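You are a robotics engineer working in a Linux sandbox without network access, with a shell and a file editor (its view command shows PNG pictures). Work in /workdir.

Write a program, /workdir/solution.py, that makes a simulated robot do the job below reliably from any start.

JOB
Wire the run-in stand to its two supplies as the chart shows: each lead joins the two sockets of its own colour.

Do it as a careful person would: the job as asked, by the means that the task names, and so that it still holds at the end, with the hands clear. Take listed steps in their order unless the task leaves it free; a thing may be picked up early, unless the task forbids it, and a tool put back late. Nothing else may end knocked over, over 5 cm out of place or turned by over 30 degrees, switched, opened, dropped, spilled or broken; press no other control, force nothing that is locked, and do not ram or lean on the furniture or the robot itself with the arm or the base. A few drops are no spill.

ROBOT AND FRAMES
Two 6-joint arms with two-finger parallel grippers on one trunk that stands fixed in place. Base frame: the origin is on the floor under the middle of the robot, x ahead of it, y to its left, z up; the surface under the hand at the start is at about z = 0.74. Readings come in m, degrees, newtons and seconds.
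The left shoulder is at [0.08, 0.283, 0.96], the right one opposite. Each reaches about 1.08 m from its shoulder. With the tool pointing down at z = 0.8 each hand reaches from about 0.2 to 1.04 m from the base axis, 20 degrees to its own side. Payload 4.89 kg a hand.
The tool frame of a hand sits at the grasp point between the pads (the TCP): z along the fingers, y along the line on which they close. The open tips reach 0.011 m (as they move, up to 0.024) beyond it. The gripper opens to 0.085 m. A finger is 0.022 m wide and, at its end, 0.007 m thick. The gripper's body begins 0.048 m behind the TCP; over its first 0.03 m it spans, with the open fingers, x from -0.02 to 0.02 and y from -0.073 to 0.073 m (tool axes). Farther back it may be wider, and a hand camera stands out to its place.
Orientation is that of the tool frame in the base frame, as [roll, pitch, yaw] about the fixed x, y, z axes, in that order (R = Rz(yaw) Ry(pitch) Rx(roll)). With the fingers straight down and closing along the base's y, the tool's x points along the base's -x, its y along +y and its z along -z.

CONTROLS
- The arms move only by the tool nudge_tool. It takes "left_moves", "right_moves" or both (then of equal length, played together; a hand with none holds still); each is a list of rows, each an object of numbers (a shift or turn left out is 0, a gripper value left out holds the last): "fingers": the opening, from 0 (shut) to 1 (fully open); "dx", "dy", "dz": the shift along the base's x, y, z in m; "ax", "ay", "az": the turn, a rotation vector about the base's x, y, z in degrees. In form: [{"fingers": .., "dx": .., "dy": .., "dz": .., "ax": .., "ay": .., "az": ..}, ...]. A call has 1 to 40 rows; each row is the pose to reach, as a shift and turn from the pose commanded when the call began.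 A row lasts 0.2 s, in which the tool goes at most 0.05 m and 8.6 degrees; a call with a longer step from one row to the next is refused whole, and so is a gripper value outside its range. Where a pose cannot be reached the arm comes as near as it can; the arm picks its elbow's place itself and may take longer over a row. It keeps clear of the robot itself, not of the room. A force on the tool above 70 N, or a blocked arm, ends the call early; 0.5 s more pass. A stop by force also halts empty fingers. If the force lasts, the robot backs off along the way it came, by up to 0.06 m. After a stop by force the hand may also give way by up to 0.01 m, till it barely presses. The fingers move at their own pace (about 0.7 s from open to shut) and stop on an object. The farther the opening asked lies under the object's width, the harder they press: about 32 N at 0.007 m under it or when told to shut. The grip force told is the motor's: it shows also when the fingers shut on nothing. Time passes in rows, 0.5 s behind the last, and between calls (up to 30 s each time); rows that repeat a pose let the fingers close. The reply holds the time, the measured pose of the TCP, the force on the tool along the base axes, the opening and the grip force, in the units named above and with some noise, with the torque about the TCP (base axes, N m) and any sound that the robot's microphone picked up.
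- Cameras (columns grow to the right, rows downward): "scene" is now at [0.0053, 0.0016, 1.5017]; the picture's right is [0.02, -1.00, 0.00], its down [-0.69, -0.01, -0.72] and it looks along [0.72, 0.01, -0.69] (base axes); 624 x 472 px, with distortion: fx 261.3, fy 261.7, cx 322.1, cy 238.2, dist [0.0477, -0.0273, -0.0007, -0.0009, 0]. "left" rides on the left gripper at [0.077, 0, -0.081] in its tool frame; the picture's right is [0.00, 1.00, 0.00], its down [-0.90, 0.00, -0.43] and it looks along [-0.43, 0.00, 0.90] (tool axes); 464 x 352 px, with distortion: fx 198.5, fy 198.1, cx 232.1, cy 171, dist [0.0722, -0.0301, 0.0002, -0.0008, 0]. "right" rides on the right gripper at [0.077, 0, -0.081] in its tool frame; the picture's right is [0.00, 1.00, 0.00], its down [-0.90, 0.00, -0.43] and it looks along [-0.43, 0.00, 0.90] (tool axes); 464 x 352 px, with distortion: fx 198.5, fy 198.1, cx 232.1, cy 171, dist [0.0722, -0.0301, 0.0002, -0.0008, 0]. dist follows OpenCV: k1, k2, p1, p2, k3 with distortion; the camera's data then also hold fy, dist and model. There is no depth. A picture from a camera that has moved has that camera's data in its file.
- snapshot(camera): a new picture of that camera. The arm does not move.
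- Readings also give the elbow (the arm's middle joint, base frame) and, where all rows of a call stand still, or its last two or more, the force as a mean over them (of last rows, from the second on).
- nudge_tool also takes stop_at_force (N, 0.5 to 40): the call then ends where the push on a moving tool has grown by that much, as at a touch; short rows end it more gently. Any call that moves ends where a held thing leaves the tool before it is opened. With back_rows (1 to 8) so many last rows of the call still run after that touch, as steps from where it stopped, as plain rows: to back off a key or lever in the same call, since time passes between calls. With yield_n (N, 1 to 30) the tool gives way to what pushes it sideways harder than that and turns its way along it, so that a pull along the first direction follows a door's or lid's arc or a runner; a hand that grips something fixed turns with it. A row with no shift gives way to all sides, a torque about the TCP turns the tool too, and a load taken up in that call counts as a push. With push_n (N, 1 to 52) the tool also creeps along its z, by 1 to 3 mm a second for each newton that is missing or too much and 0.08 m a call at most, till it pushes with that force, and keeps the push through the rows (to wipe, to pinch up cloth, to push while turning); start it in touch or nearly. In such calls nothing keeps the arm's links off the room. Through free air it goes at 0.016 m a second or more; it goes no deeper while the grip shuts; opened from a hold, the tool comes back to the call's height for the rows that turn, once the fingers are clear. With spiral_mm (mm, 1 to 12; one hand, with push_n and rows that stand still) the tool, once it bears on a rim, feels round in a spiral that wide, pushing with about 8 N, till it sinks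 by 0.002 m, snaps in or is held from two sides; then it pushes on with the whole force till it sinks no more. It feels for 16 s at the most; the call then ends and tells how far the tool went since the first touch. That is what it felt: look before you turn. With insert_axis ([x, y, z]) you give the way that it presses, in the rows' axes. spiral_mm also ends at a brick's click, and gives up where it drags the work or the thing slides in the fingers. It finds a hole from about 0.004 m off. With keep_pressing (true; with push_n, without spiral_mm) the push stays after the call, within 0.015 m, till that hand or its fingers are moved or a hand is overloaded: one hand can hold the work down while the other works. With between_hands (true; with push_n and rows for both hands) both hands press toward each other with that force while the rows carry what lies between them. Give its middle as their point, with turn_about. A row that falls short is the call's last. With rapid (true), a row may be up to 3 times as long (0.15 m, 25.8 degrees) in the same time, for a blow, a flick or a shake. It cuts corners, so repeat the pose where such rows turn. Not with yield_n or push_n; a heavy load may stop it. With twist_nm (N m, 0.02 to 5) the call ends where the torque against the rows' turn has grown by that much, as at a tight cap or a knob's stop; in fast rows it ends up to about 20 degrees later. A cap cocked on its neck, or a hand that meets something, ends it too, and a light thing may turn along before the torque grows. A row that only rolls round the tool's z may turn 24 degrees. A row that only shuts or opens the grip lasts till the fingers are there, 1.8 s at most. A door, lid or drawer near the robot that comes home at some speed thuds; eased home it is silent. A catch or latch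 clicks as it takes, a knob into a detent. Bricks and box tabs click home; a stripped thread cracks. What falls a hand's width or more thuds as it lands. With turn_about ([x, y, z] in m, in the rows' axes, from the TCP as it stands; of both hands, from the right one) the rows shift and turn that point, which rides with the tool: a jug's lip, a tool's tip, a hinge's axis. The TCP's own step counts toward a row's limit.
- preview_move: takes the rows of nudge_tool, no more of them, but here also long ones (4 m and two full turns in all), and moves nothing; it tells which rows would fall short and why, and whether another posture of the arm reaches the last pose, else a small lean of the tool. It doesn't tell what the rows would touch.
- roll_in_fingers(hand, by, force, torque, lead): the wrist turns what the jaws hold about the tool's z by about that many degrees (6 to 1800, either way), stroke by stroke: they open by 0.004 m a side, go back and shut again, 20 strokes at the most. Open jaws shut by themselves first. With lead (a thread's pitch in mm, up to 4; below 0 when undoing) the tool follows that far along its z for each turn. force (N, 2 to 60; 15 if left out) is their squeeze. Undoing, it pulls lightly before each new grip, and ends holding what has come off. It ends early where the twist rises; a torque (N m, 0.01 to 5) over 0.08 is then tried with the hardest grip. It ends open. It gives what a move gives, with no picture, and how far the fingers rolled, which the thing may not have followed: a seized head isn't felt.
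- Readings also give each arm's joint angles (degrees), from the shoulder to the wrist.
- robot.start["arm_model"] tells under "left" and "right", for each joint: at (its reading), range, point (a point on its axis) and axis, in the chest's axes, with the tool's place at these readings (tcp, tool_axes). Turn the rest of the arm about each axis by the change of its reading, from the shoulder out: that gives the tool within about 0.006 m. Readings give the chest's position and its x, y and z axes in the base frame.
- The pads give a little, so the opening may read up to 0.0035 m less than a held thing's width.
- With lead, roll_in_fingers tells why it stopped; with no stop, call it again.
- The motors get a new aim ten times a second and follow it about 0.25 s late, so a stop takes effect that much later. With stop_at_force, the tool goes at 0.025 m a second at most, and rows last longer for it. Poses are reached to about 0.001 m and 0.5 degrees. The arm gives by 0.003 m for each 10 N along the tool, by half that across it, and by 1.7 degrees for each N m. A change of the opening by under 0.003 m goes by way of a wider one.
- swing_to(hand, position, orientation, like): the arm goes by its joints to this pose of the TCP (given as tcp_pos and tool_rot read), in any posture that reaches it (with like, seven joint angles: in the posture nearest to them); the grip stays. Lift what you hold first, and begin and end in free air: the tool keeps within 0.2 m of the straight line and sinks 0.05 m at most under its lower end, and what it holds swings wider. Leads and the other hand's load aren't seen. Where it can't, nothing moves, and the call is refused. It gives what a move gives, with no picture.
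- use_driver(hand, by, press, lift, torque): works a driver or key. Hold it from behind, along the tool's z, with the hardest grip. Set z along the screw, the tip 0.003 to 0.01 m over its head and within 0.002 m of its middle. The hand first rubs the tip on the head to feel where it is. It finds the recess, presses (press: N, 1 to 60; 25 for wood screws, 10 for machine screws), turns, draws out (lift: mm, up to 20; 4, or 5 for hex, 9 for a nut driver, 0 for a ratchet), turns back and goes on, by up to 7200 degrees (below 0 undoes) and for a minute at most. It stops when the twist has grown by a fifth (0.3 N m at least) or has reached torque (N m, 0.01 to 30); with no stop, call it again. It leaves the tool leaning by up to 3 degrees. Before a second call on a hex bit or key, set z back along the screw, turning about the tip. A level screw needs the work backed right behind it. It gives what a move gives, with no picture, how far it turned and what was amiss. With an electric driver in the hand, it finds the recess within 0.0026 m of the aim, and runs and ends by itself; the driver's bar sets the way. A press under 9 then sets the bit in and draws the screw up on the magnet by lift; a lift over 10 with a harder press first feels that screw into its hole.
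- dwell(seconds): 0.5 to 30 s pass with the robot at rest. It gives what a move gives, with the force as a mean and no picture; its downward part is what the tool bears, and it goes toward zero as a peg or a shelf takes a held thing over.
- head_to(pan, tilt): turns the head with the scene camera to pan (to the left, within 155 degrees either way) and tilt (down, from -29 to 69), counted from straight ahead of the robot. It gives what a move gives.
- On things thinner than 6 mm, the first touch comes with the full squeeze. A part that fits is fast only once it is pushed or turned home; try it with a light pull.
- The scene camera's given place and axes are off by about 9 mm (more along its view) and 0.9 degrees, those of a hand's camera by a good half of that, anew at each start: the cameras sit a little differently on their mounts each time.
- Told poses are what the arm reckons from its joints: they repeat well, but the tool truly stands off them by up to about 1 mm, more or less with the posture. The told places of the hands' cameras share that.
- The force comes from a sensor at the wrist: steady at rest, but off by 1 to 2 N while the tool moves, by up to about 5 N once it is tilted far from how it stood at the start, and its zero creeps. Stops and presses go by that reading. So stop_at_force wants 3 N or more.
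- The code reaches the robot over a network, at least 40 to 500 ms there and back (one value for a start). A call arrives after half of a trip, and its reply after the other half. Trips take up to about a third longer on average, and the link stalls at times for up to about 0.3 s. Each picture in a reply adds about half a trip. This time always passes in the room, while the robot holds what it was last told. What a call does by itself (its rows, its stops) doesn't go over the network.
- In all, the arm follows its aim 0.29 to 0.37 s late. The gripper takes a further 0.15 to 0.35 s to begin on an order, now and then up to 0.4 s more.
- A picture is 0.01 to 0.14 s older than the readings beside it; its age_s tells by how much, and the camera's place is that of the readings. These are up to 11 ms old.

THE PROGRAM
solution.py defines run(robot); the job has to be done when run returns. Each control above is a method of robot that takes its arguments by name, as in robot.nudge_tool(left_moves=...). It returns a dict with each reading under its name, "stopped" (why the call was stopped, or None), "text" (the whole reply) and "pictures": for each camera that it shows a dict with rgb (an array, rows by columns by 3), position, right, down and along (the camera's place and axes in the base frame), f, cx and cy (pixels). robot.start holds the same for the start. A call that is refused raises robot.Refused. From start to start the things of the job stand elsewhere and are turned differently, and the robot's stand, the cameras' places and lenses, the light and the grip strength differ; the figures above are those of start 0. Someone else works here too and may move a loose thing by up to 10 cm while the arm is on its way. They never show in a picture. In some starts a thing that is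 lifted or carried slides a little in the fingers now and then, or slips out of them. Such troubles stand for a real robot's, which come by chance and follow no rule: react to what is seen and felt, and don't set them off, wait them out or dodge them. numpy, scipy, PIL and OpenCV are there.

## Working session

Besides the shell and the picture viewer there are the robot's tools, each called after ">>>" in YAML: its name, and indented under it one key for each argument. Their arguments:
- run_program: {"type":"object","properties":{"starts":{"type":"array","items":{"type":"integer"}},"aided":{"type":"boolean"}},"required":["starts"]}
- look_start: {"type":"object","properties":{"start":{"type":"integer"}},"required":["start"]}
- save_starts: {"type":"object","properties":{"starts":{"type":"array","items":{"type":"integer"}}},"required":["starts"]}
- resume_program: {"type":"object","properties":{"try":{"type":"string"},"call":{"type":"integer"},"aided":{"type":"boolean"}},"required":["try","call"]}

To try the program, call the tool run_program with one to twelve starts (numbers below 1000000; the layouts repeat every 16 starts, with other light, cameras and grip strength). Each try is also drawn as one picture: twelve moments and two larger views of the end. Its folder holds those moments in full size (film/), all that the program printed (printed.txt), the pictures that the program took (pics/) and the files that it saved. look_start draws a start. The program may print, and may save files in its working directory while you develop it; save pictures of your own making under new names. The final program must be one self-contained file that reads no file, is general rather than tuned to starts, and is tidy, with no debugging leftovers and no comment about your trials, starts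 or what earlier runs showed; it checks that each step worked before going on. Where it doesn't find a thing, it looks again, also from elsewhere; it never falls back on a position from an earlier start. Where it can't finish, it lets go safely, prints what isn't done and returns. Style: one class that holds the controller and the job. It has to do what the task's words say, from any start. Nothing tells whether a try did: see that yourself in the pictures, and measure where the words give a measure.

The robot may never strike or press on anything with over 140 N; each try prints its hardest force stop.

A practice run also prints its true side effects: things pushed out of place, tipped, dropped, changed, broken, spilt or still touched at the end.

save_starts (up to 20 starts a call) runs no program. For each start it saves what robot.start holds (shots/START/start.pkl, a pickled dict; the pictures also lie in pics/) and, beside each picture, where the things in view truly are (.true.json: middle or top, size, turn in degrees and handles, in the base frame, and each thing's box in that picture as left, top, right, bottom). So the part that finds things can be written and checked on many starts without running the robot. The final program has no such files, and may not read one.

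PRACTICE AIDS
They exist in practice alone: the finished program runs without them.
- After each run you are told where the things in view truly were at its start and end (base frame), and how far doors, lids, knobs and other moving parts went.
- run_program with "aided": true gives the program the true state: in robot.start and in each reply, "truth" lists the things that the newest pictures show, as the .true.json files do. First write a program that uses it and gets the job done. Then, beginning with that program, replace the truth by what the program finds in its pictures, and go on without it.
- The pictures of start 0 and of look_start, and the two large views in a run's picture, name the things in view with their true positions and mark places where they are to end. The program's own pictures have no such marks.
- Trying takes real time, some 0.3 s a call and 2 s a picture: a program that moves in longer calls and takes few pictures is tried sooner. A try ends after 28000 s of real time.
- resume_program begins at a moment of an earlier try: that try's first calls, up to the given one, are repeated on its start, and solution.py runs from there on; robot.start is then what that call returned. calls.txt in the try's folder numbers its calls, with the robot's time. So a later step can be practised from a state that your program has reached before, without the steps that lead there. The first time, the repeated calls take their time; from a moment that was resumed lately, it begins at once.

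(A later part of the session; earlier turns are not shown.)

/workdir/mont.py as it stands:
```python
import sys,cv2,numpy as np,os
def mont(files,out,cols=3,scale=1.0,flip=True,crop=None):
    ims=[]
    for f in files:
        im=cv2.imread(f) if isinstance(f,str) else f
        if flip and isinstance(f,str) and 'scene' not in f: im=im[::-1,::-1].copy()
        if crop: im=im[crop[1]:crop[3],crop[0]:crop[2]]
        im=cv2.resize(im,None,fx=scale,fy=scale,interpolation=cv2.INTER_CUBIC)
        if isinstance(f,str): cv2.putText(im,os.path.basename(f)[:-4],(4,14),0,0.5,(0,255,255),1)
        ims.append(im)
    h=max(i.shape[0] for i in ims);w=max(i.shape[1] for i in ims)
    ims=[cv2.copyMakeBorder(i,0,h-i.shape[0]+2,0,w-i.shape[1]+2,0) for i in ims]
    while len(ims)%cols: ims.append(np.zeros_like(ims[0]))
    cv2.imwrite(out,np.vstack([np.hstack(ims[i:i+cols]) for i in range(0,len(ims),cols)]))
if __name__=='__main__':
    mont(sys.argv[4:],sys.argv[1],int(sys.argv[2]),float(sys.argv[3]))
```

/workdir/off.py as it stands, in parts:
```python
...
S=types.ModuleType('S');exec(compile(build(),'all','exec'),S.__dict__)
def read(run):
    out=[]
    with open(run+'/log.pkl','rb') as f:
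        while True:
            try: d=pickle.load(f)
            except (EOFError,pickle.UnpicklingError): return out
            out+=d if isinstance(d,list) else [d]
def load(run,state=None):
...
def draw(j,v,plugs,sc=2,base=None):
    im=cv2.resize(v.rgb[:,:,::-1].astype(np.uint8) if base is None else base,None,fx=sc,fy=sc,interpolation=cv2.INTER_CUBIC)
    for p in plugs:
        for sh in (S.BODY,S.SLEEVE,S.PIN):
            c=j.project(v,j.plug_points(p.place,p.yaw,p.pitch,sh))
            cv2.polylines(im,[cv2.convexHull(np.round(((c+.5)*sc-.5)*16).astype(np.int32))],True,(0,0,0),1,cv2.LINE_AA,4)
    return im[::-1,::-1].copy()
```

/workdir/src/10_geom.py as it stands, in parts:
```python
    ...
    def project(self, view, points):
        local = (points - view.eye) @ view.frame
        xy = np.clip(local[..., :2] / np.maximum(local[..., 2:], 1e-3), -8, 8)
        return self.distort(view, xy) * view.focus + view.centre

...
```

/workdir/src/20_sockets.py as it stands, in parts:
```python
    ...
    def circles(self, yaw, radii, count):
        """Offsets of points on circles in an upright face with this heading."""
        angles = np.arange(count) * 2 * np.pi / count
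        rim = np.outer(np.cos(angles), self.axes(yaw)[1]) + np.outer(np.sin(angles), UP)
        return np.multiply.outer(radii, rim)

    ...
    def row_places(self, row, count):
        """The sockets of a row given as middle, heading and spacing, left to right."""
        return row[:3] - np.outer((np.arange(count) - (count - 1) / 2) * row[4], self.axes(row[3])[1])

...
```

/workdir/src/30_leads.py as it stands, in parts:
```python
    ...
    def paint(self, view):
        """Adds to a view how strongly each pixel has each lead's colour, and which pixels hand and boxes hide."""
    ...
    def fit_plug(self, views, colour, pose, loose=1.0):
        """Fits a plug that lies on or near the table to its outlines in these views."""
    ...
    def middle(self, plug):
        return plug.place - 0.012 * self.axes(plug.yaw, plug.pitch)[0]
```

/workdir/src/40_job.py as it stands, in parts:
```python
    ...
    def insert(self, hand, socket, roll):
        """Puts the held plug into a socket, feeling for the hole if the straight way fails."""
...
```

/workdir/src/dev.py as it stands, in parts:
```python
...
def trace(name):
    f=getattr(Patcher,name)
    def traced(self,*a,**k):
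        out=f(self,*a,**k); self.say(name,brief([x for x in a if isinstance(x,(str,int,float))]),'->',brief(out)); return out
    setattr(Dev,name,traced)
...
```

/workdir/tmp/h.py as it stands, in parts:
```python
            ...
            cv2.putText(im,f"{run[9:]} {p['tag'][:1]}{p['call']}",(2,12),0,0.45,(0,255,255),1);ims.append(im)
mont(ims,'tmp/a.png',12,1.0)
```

```bash
cd /workdir && for r in 29 30 26; do echo == $r; awk '/^ *#/{n=$1} /^box_move/{printf "%s %s | ", n, $0} /^plug_in|^lay_aside/{print ""}' runs/012_start$r/trace.txt | sed -E 's/box_move \[0.12\] -> //g; s/ +/ /g' | grep . | cut -c1-200; done; ls runs/012_start30; tail -5 runs/012_start30/printed.txt | cut -c1-600
```

```text
== 29
#32 [[ 0.0003 -0.0003 -0.7 ] 0.9608] | #32 [[ 0. -0.0007 0. ] 1.076] | 
#57 [[ 0.0003 0. -0.7 ] 0.9522] | #57 [[0.0003 0. 0. ] 1.096] | 
#96 [[ 0.001 0.0003 -0.7 ] 0.9274] | #96 [[ 0.0003 -0.0004 0. ] 1.065] | 
#121 [[ 0.0013 0.0003 -0.7 ] 0.9376] | #121 [[ 0.0003 -0.0004 0. ] 1.098] | 
#160 [[ 0.0014 0.0003 -0.7 ] 0.8946] | #160 [[ 0.0003 -0.0007 0. ] 1.045] | #171 [[0.0003 0.0003 0. ] 0.9324] | #171 [[0. 0.0017 0. ] 1.291] | 
#196 [[0.0003 0. 0. ] 0.9233] | #196 [[0. 0.0016 0. ] 1.276] | 
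#235 [[0.0003 0.0003 0. ] 0.8666] | #235 [[0. 0.0014 0. ] 1.292] | 
#273 [[0.0003 0.0003 0. ] 0.8746] | #273 [[0. 0.0017 0. ] 1.299] | 
#299 [[0. 0.0003 0. ] 0.8365] | #299 [[-0.0003 0.0016 0. ] 1.252] | 
#324 [[0.0003 0. 0. ] 0.8708] | #324 [[0.0003 0.0013 0. ] 1.302] | 
#363 [[0.001 0.0007 0. ] 0.8382] | #363 [[0.0003 0.0014 0. ] 1.232] | #374 [[0.0003 0. 0. ] 0.9064] | #374 [[ 0.0003 -0.0004 0. ] 1.059] | 
#400 [[0. 0. 0.] 0.8989] | #400 [[ 0. -0.0006 0. ] 1.097] | 
#439 [[ 0.0003 -0.0003 0. ] 0.8744] | #439 [[ 0. -0.0007 0. ] 1.077] | #442 [[0.0007 0.0001 0. ] 0.8546] | #442 [[0. 0.001 0. ] 1.275] | 
#467 [[0.001 0.0007 0. ] 0.8313] | #467 [[0. 0.0017 0. ] 1.214] | 
#506 [[-0.0162 -0.0097 5.1 ] 0.6454] | #506 [[0.0003 0.0014 0. ] 1.226] | #509 [[ 0.0006 -0.0003 0. ] 0.8717] | #509 [[ 0.0003 -0.0004 0. ] 1.064] | 
== 30
#32 [[ 0.0003 0. -0.7 ] 1.016] | #32 [[0.0003 0.0003 0. ] 1.169] | 
#70 [[ 0.001 0.001 -0.7 ] 1.002] | #70 [[0.0003 0.0006 0. ] 1.24] | 
#95 [[ 0.0003 -0.0003 0. ] 0.9978] | #95 [[0.0003 0.0006 0. ] 1.238] | 
#134 [[0. 0. 0.] 0.9543] | #134 [[0. 0.0003 0. ] 1.192] | 
#159 [[0.0003 0. 0. ] 0.9845] | #159 [[0.0003 0.0003 0. ] 1.193] | 
#198 [[ 0.0003 -0.0003 0. ] 0.9056] | #198 [[0.0003 0.0006 0. ] 1.148] | #201 [[0.0003 0.0003 0. ] 1.162] | #201 [[-0.0017 0.0007 0.7 ] 1.093] | 
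#221 [[0. 0. 0.] 1.167] | #221 [[0. 0. 0.] 1.121] | 
#255 [[0.0003 0.0003 0. ] 1.103] | #255 [[0. 0. 0.] 1.124] | 
#279 [[0.0003 0. 0. ] 1.116] | #279 [[ 0.0003 -0.0003 0. ] 1.142] | 
#304 [[0.0003 0.0003 0. ] 1.094] | #304 [[0. 0. 0.] 1.106] | 
#343 [[ 0.0013 -0.001 0.7 ] 1.07] | #343 [[ 0.0003 -0.0003 0. ] 1.118] | 
#368 [[ 0.001 -0.001 0.7 ] 1.086] | #368 [[0. 0. 0.] 1.123] | 
#407 [[ 0.0013 -0.0007 0.7 ] 1.059] | #407 [[0. 0. 0.] 1.183] | 
#432 [[ 0.0013 -0.001 0.7 ] 1.051] | #432 [[0.0003 0. 0. ] 1.094] | 
#471 [[-0.0181 -0.0099 3.7 ] 0.7282] | #471 [[0. 0. 0.] 1.152] | #474 [[0.0003 0. 0. ] 0.9292] | #474 [[-0.019 -0.0104 -6. ] 1.095] | 
== 26
#32 [[ 0. 0. -0.7] 0.988] | #32 [[0. 0.0003 0. ] 1.465] | 
#70 [[ 0.0017 0.0007 -1.4 ] 0.968] | #70 [[0. 0. 0.] 1.412] | 
#96 [[0. 0.0003 0.7 ] 0.9577] | #96 [[0.0003 0. 0. ] 1.392] | 
#135 [[0.0007 0. 0.7 ] 0.9282] | #135 [[0. 0.0003 0. ] 1.386] | #146 [[0.0007 0.0007 0. ] 0.8306] | #146 [[-0.001 0. 0. ] 1.323] | 
#185 [[0.0007 0.0001 0.7 ] 0.7971] | #185 [[-0.001 0. 0. ] 1.306] | 
#223 [[0.001 0.0004 0. ] 0.8099] | #223 [[-0.0007 0. 0. ] 1.324] | 
#248 [[-0.0002 0.0003 -2.1 ] 0.8328] | #248 [[0.0578 0.1262 6.7 ] 0.00805] | 
#287 [[0.0007 0.0007 0. ] 0.7614] | #287 [[-0.0013 0.0003 0. ] 1.267] | #298 [[0.0007 0. 0.7 ] 0.9479] | #298 [[0. 0. 0.] 1.392] | 
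#323 [[ 0.0007 -0.0003 0.7 ] 0.966] | #323 [[ 0. -0.0003 0. ] 1.439] | 
#362 [[ 0.001 -0.0003 0.7 ] 0.9001] | #362 [[0. 0. 0.] 1.39] | #365 [[0.0007 0.0004 0. ] 0.7662] | #365 [[-0.0013 0.0003 0. ] 1.239] | 
#403 [[ 0.0013 -0.0003 0.7 ] 0.7528] | #403 [[-0.001 0. 0. ] 1.23] | #406 [[ 0.001 -0.0003 0.7 ] 0.8946] | #406 [[0.0003 0.0003 0. ] 1.327] | 
calls.txt
film
film.png
log.pkl
pics
printed.txt
solution.py
state.pkl
trace.txt
real 1892 cpu 78 sim 1037.8 wired 14
```

```bash
cd /workdir && python3 - <<'EOF'
from off import *
from mont import mont
ims=[]
for run,calls in (('012_start30',(432,471,474)),('012_start29',(467,506,509))):
    j,V=load('runs/'+run)
    print({k:(b.place.round(4),round(b.yaw,2)) for k,b in j.boxes.items()})
    for v in V:
        if v.call in calls:
            im=cv2.resize(v.rgb[:,:,::-1].astype(np.uint8),None,fx=1.6,fy=1.6,interpolation=cv2.INTER_CUBIC)
            for b in j.boxes.values():
                for p in j.row_places(np.r_[b.place,b.yaw,b.spacing],len(b.colours)):
                    c=j.project(v,p+j.circles(b.yaw,[S.RING_RADIUS],24)[0])
                    cv2.polylines(im,[np.round(((c+.5)*1.6-.5)*16).astype(np.int32)],True,(255,255,255),1,cv2.LINE_AA,4)
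            im=im[::-1,::-1][100:460,60:680].copy();cv2.putText(im,f'{run} {v.call}',(4,14),0,0.5,(0,255,255),1);ims.append(im)
mont(ims,'tmp/a.png',3,1.0)
EOF
```

```text
{'left': (array([0.8426, 0.2037, 0.7797]), np.float64(16.28)), 'stand': (array([ 0.8542, -0.0484,  0.7814]), np.float64(0.51)), 'right': (array([ 0.8654, -0.2793,  0.7814]), np.float64(-2.25))}
{'left': (array([0.8548, 0.3056, 0.7808]), np.float64(0.06)), 'stand': (array([0.8546, 0.0497, 0.7818]), np.float64(0.22)), 'right': (array([ 0.8568, -0.1848,  0.782 ]), np.float64(-0.51))}
```

View /workdir/tmp/a.png

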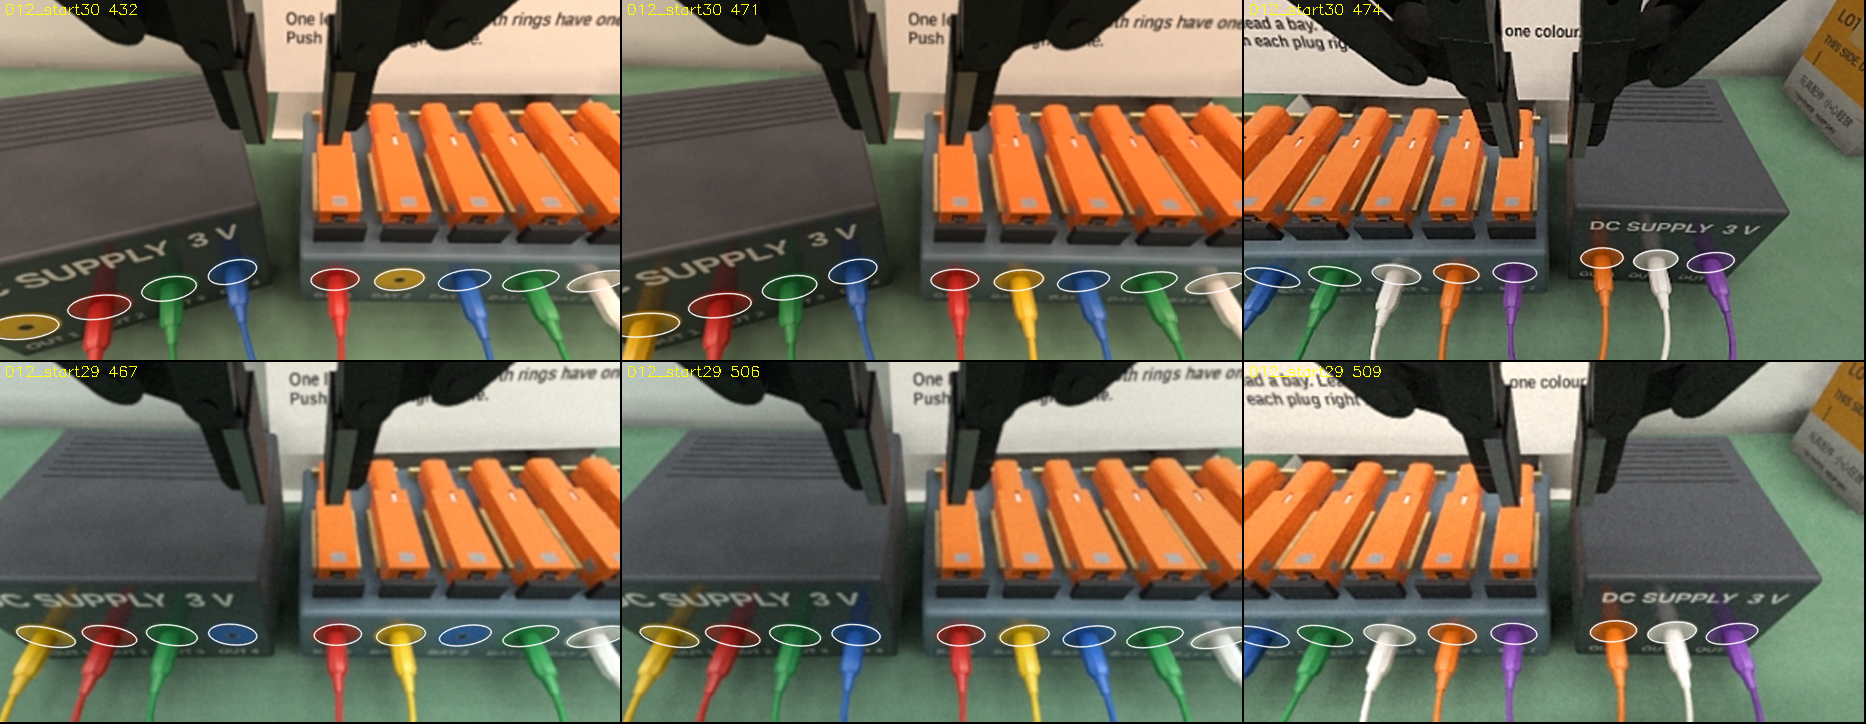

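```bash
cd /workdir && cat > tmp/p.py <<'EOF'
import sys;sys.path.insert(0,'/workdir')
from off import *
import re
for run in sys.argv[1:]:
    j,V=load('runs/'+run)
    T=open(f'runs/{run}/trace.txt').read().split('\n')
    n=0;out=[]
    for l in T:
        m=re.match(r'\s*#(\d+)',l)
        if m:n=int(m[1])
        m=re.match(r'pick \[\w+\] -> <colour=(\w+) place=\[(.*?)\] yaw=(\S+)',l)
        if m:
            k=max(i for i,v in enumerate(V) if v.call<=n and v.tag.startswith('pick'))
            top,near=j.paint(V[k-1]),j.paint(V[k])
            pose=np.r_[[float(x) for x in m[2].split()],float(m[3]),0]
            q=j.fit_plug([top,near],m[1],pose,loose=5)
            out.append(f'{m[1][:1]}{(q.place[2]-j.table[top.hand])*1000:.1f}/{q.pitch:.0f}'+(f'#{n}' if abs(q.pitch)>3.5 else ''))
    print(run[4:],' '.join(out))
EOF
for r in $(ls runs | grep -E '^01[12]'); do python3 tmp/p.py $r > tmp/p_$r.txt 2>&1 & done; wait; cat tmp/p_01*.txt; nproc
```

```text
Still running in the background as job /tmp/bash_jobs.1000/7559890caeff (pid 4175).
```

```bash
cd /workdir && nproc; uptime; cat tmp/p_01*.txt; free -g | head -2
```

```text
2
 20:00:33 up  4:31,  0 users,  load average: 11.45, 11.12, 7.11
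               total        used        free      shared  buff/cache   available
Mem:               3           3           0           0           0           0
```

```bash
cd /workdir && kill -- -$(cat /tmp/bash_jobs.1000/7559890caeff/pid); sleep 2; sed -i 's/top,near=j.paint(V\[k-1\]),j.paint(V\[k\])/top,near=[j.paint(NS(**vars(v))) for v in V[k-1:k+1]]/' tmp/p.py; time OMP_NUM_THREADS=1 timeout 500 python3 tmp/p.py $(ls runs | grep -E '^012')
```

```text
start18 o7.5/0 o7.0/-2 w-6.5/6#111 w6.1/-2 w5.9/-2 p1.3/8#209 p6.2/-1 r6.8/-1 r6.4/1 b6.5/0 b6.6/-2 g4.4/9#352 g5.1/-1 y6.9/3 y6.3/1
start19 w6.4/-1 w7.2/-1 o7.4/-1 o6.5/1 g6.1/0 g6.7/-1 r6.2/0 r6.5/0 y7.1/-0 y6.7/-1 b6.7/-0 b5.8/-0 p6.9/-0 p6.8/-1
start21 o7.1/-2 o6.5/0 p6.1/-1 p6.3/-3 w5.1/-1 w6.2/-2 g6.4/-0 g6.7/-1 r6.8/0 r6.4/-0 y22.4/14#319 y7.8/7#334 b6.4/-0 b5.5/1
start23 o7.2/2 o7.2/2 o7.9/-0 o5.1/-11#133 o4.8/-11#167 o5.5/-10#201 o5.2/-11#235 o5.0/-11#269 o5.7/-10#303 p6.5/1 p6.1/2 w6.1/-0 w5.3/-2 w6.1/-2 w6.9/-4#555 g6.7/-0 g6.6/-3 b6.9/-1 b6.3/0 r6.8/-2 r6.4/-1 y5.9/-1 y6.6/-1
start26 o6.5/2 o6.9/2 p6.0/1 p6.7/0 g7.3/1 g6.3/-0 y6.9/2 y7.3/-1 r2.5/14#263 r6.9/0 w5.0/-1 w6.2/0 b7.1/-0 b7.7/-0
start29 o6.0/-1 o7.0/-0 w5.0/-2 w5.4/-2 g7.1/-3 g5.8/-2 r8.1/-3 r7.9/-3 y6.5/-3 y6.8/-3 p6.5/-2 p5.9/1 b8.0/-2 b6.4/-0
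start30 o7.0/-0 o6.9/-0 w6.3/-2 w5.2/-0 p6.9/-1 p6.7/1 g6.9/-0 g7.3/-1 g7.1/-3 g6.0/-2 b7.3/0 b6.6/0 r7.4/-1 r6.9/-0 y6.7/-2 y6.4/-1
start41 p8.5/2 p7.8/2 o7.1/0 o7.5/0 w4.3/-6#195 w6.2/-1 r6.8/0 r6.9/0 b6.8/-3 b7.8/0 g6.5/0 g5.7/-1 y7.2/-0 y6.9/-1
real	0m21.079s
user	0m19.941s
sys	0m0.855s
```

```bash
cd /workdir && cat > tmp/q.py <<'EOF'
import sys;sys.path.insert(0,'/workdir')
from off import *
from mont import mont
import re
ims=[]
for run,calls in eval(sys.argv[1]):
    j,V=load('runs/'+run)
    T=open(f'runs/{run}/trace.txt').read().split('\n')
    n=0
    for l in T:
        m=re.match(r'\s*#(\d+)',l)
        if m:n=int(m[1])
        m=re.match(r'pick \[\w+\] -> <colour=(\w+) place=\[(.*?)\] yaw=(\S+)',l)
        if m and n in calls:
            k=max(i for i,v in enumerate(V) if v.call<=n and v.tag.startswith('pick'))
            top,near=[j.paint(NS(**vars(v))) for v in V[k-1:k+1]]
            pose=np.r_[[float(x) for x in m[2].split()],float(m[3]),0]
            for lo in (1,5):
                q=j.fit_plug([top,near],m[1],pose,loose=lo);print(n,lo,q.pose,round(q.misfit,3))
            for v in (top,near):
                im=draw(j,v,[q],4);u,w=j.project(v,j.middle(q));u=int((463-u)*4);w=int((351-w)*4)
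                im=im[max(w-160,0):w+200,max(u-150,0):u+150].copy();cv2.putText(im,f'{run[9:]} {n}',(4,14),0,0.5,(0,255,255),1);ims.append(im)
mont(ims,'tmp/a.png',6,1.0)
EOF
python3 tmp/q.py "[('012_start21',(319,334)),('012_start41',(195,)),('012_start23',(133,555,47))]"
```

```text
319 1 [ 0.7934  0.3573  0.7475 61.5185  1.1888] 0.08
319 5 [ 0.7924  0.3559  0.7621 61.9237 13.9448] 0.104
334 1 [ 0.8108  0.3607  0.7463 76.5722  3.2928] 0.05
334 5 [ 0.8108  0.3604  0.7475 76.5584  7.4507] 0.049
195 1 [ 0.8411 -0.2654  0.7438 -2.8203 -2.0629] 0.038
195 5 [ 0.841  -0.2654  0.7431 -2.8869 -6.0548] 0.036
47 1 [ 0.7538 -0.2443  0.7467 24.9185  0.7849] 0.044
47 5 [ 0.7537 -0.2443  0.7471 24.9353  1.8864] 0.044
133 1 [ 0.7717 -0.0509  0.7454 37.0668 -4.9555] 0.04
133 5 [  0.7712  -0.0513   0.7451  37.0118 -10.5249] 0.035
555 1 [  0.6947  -0.448    0.7468 -92.3715  -4.1298] 0.037
555 5 [  0.6947  -0.448    0.7469 -92.3604  -4.492 ] 0.036
```

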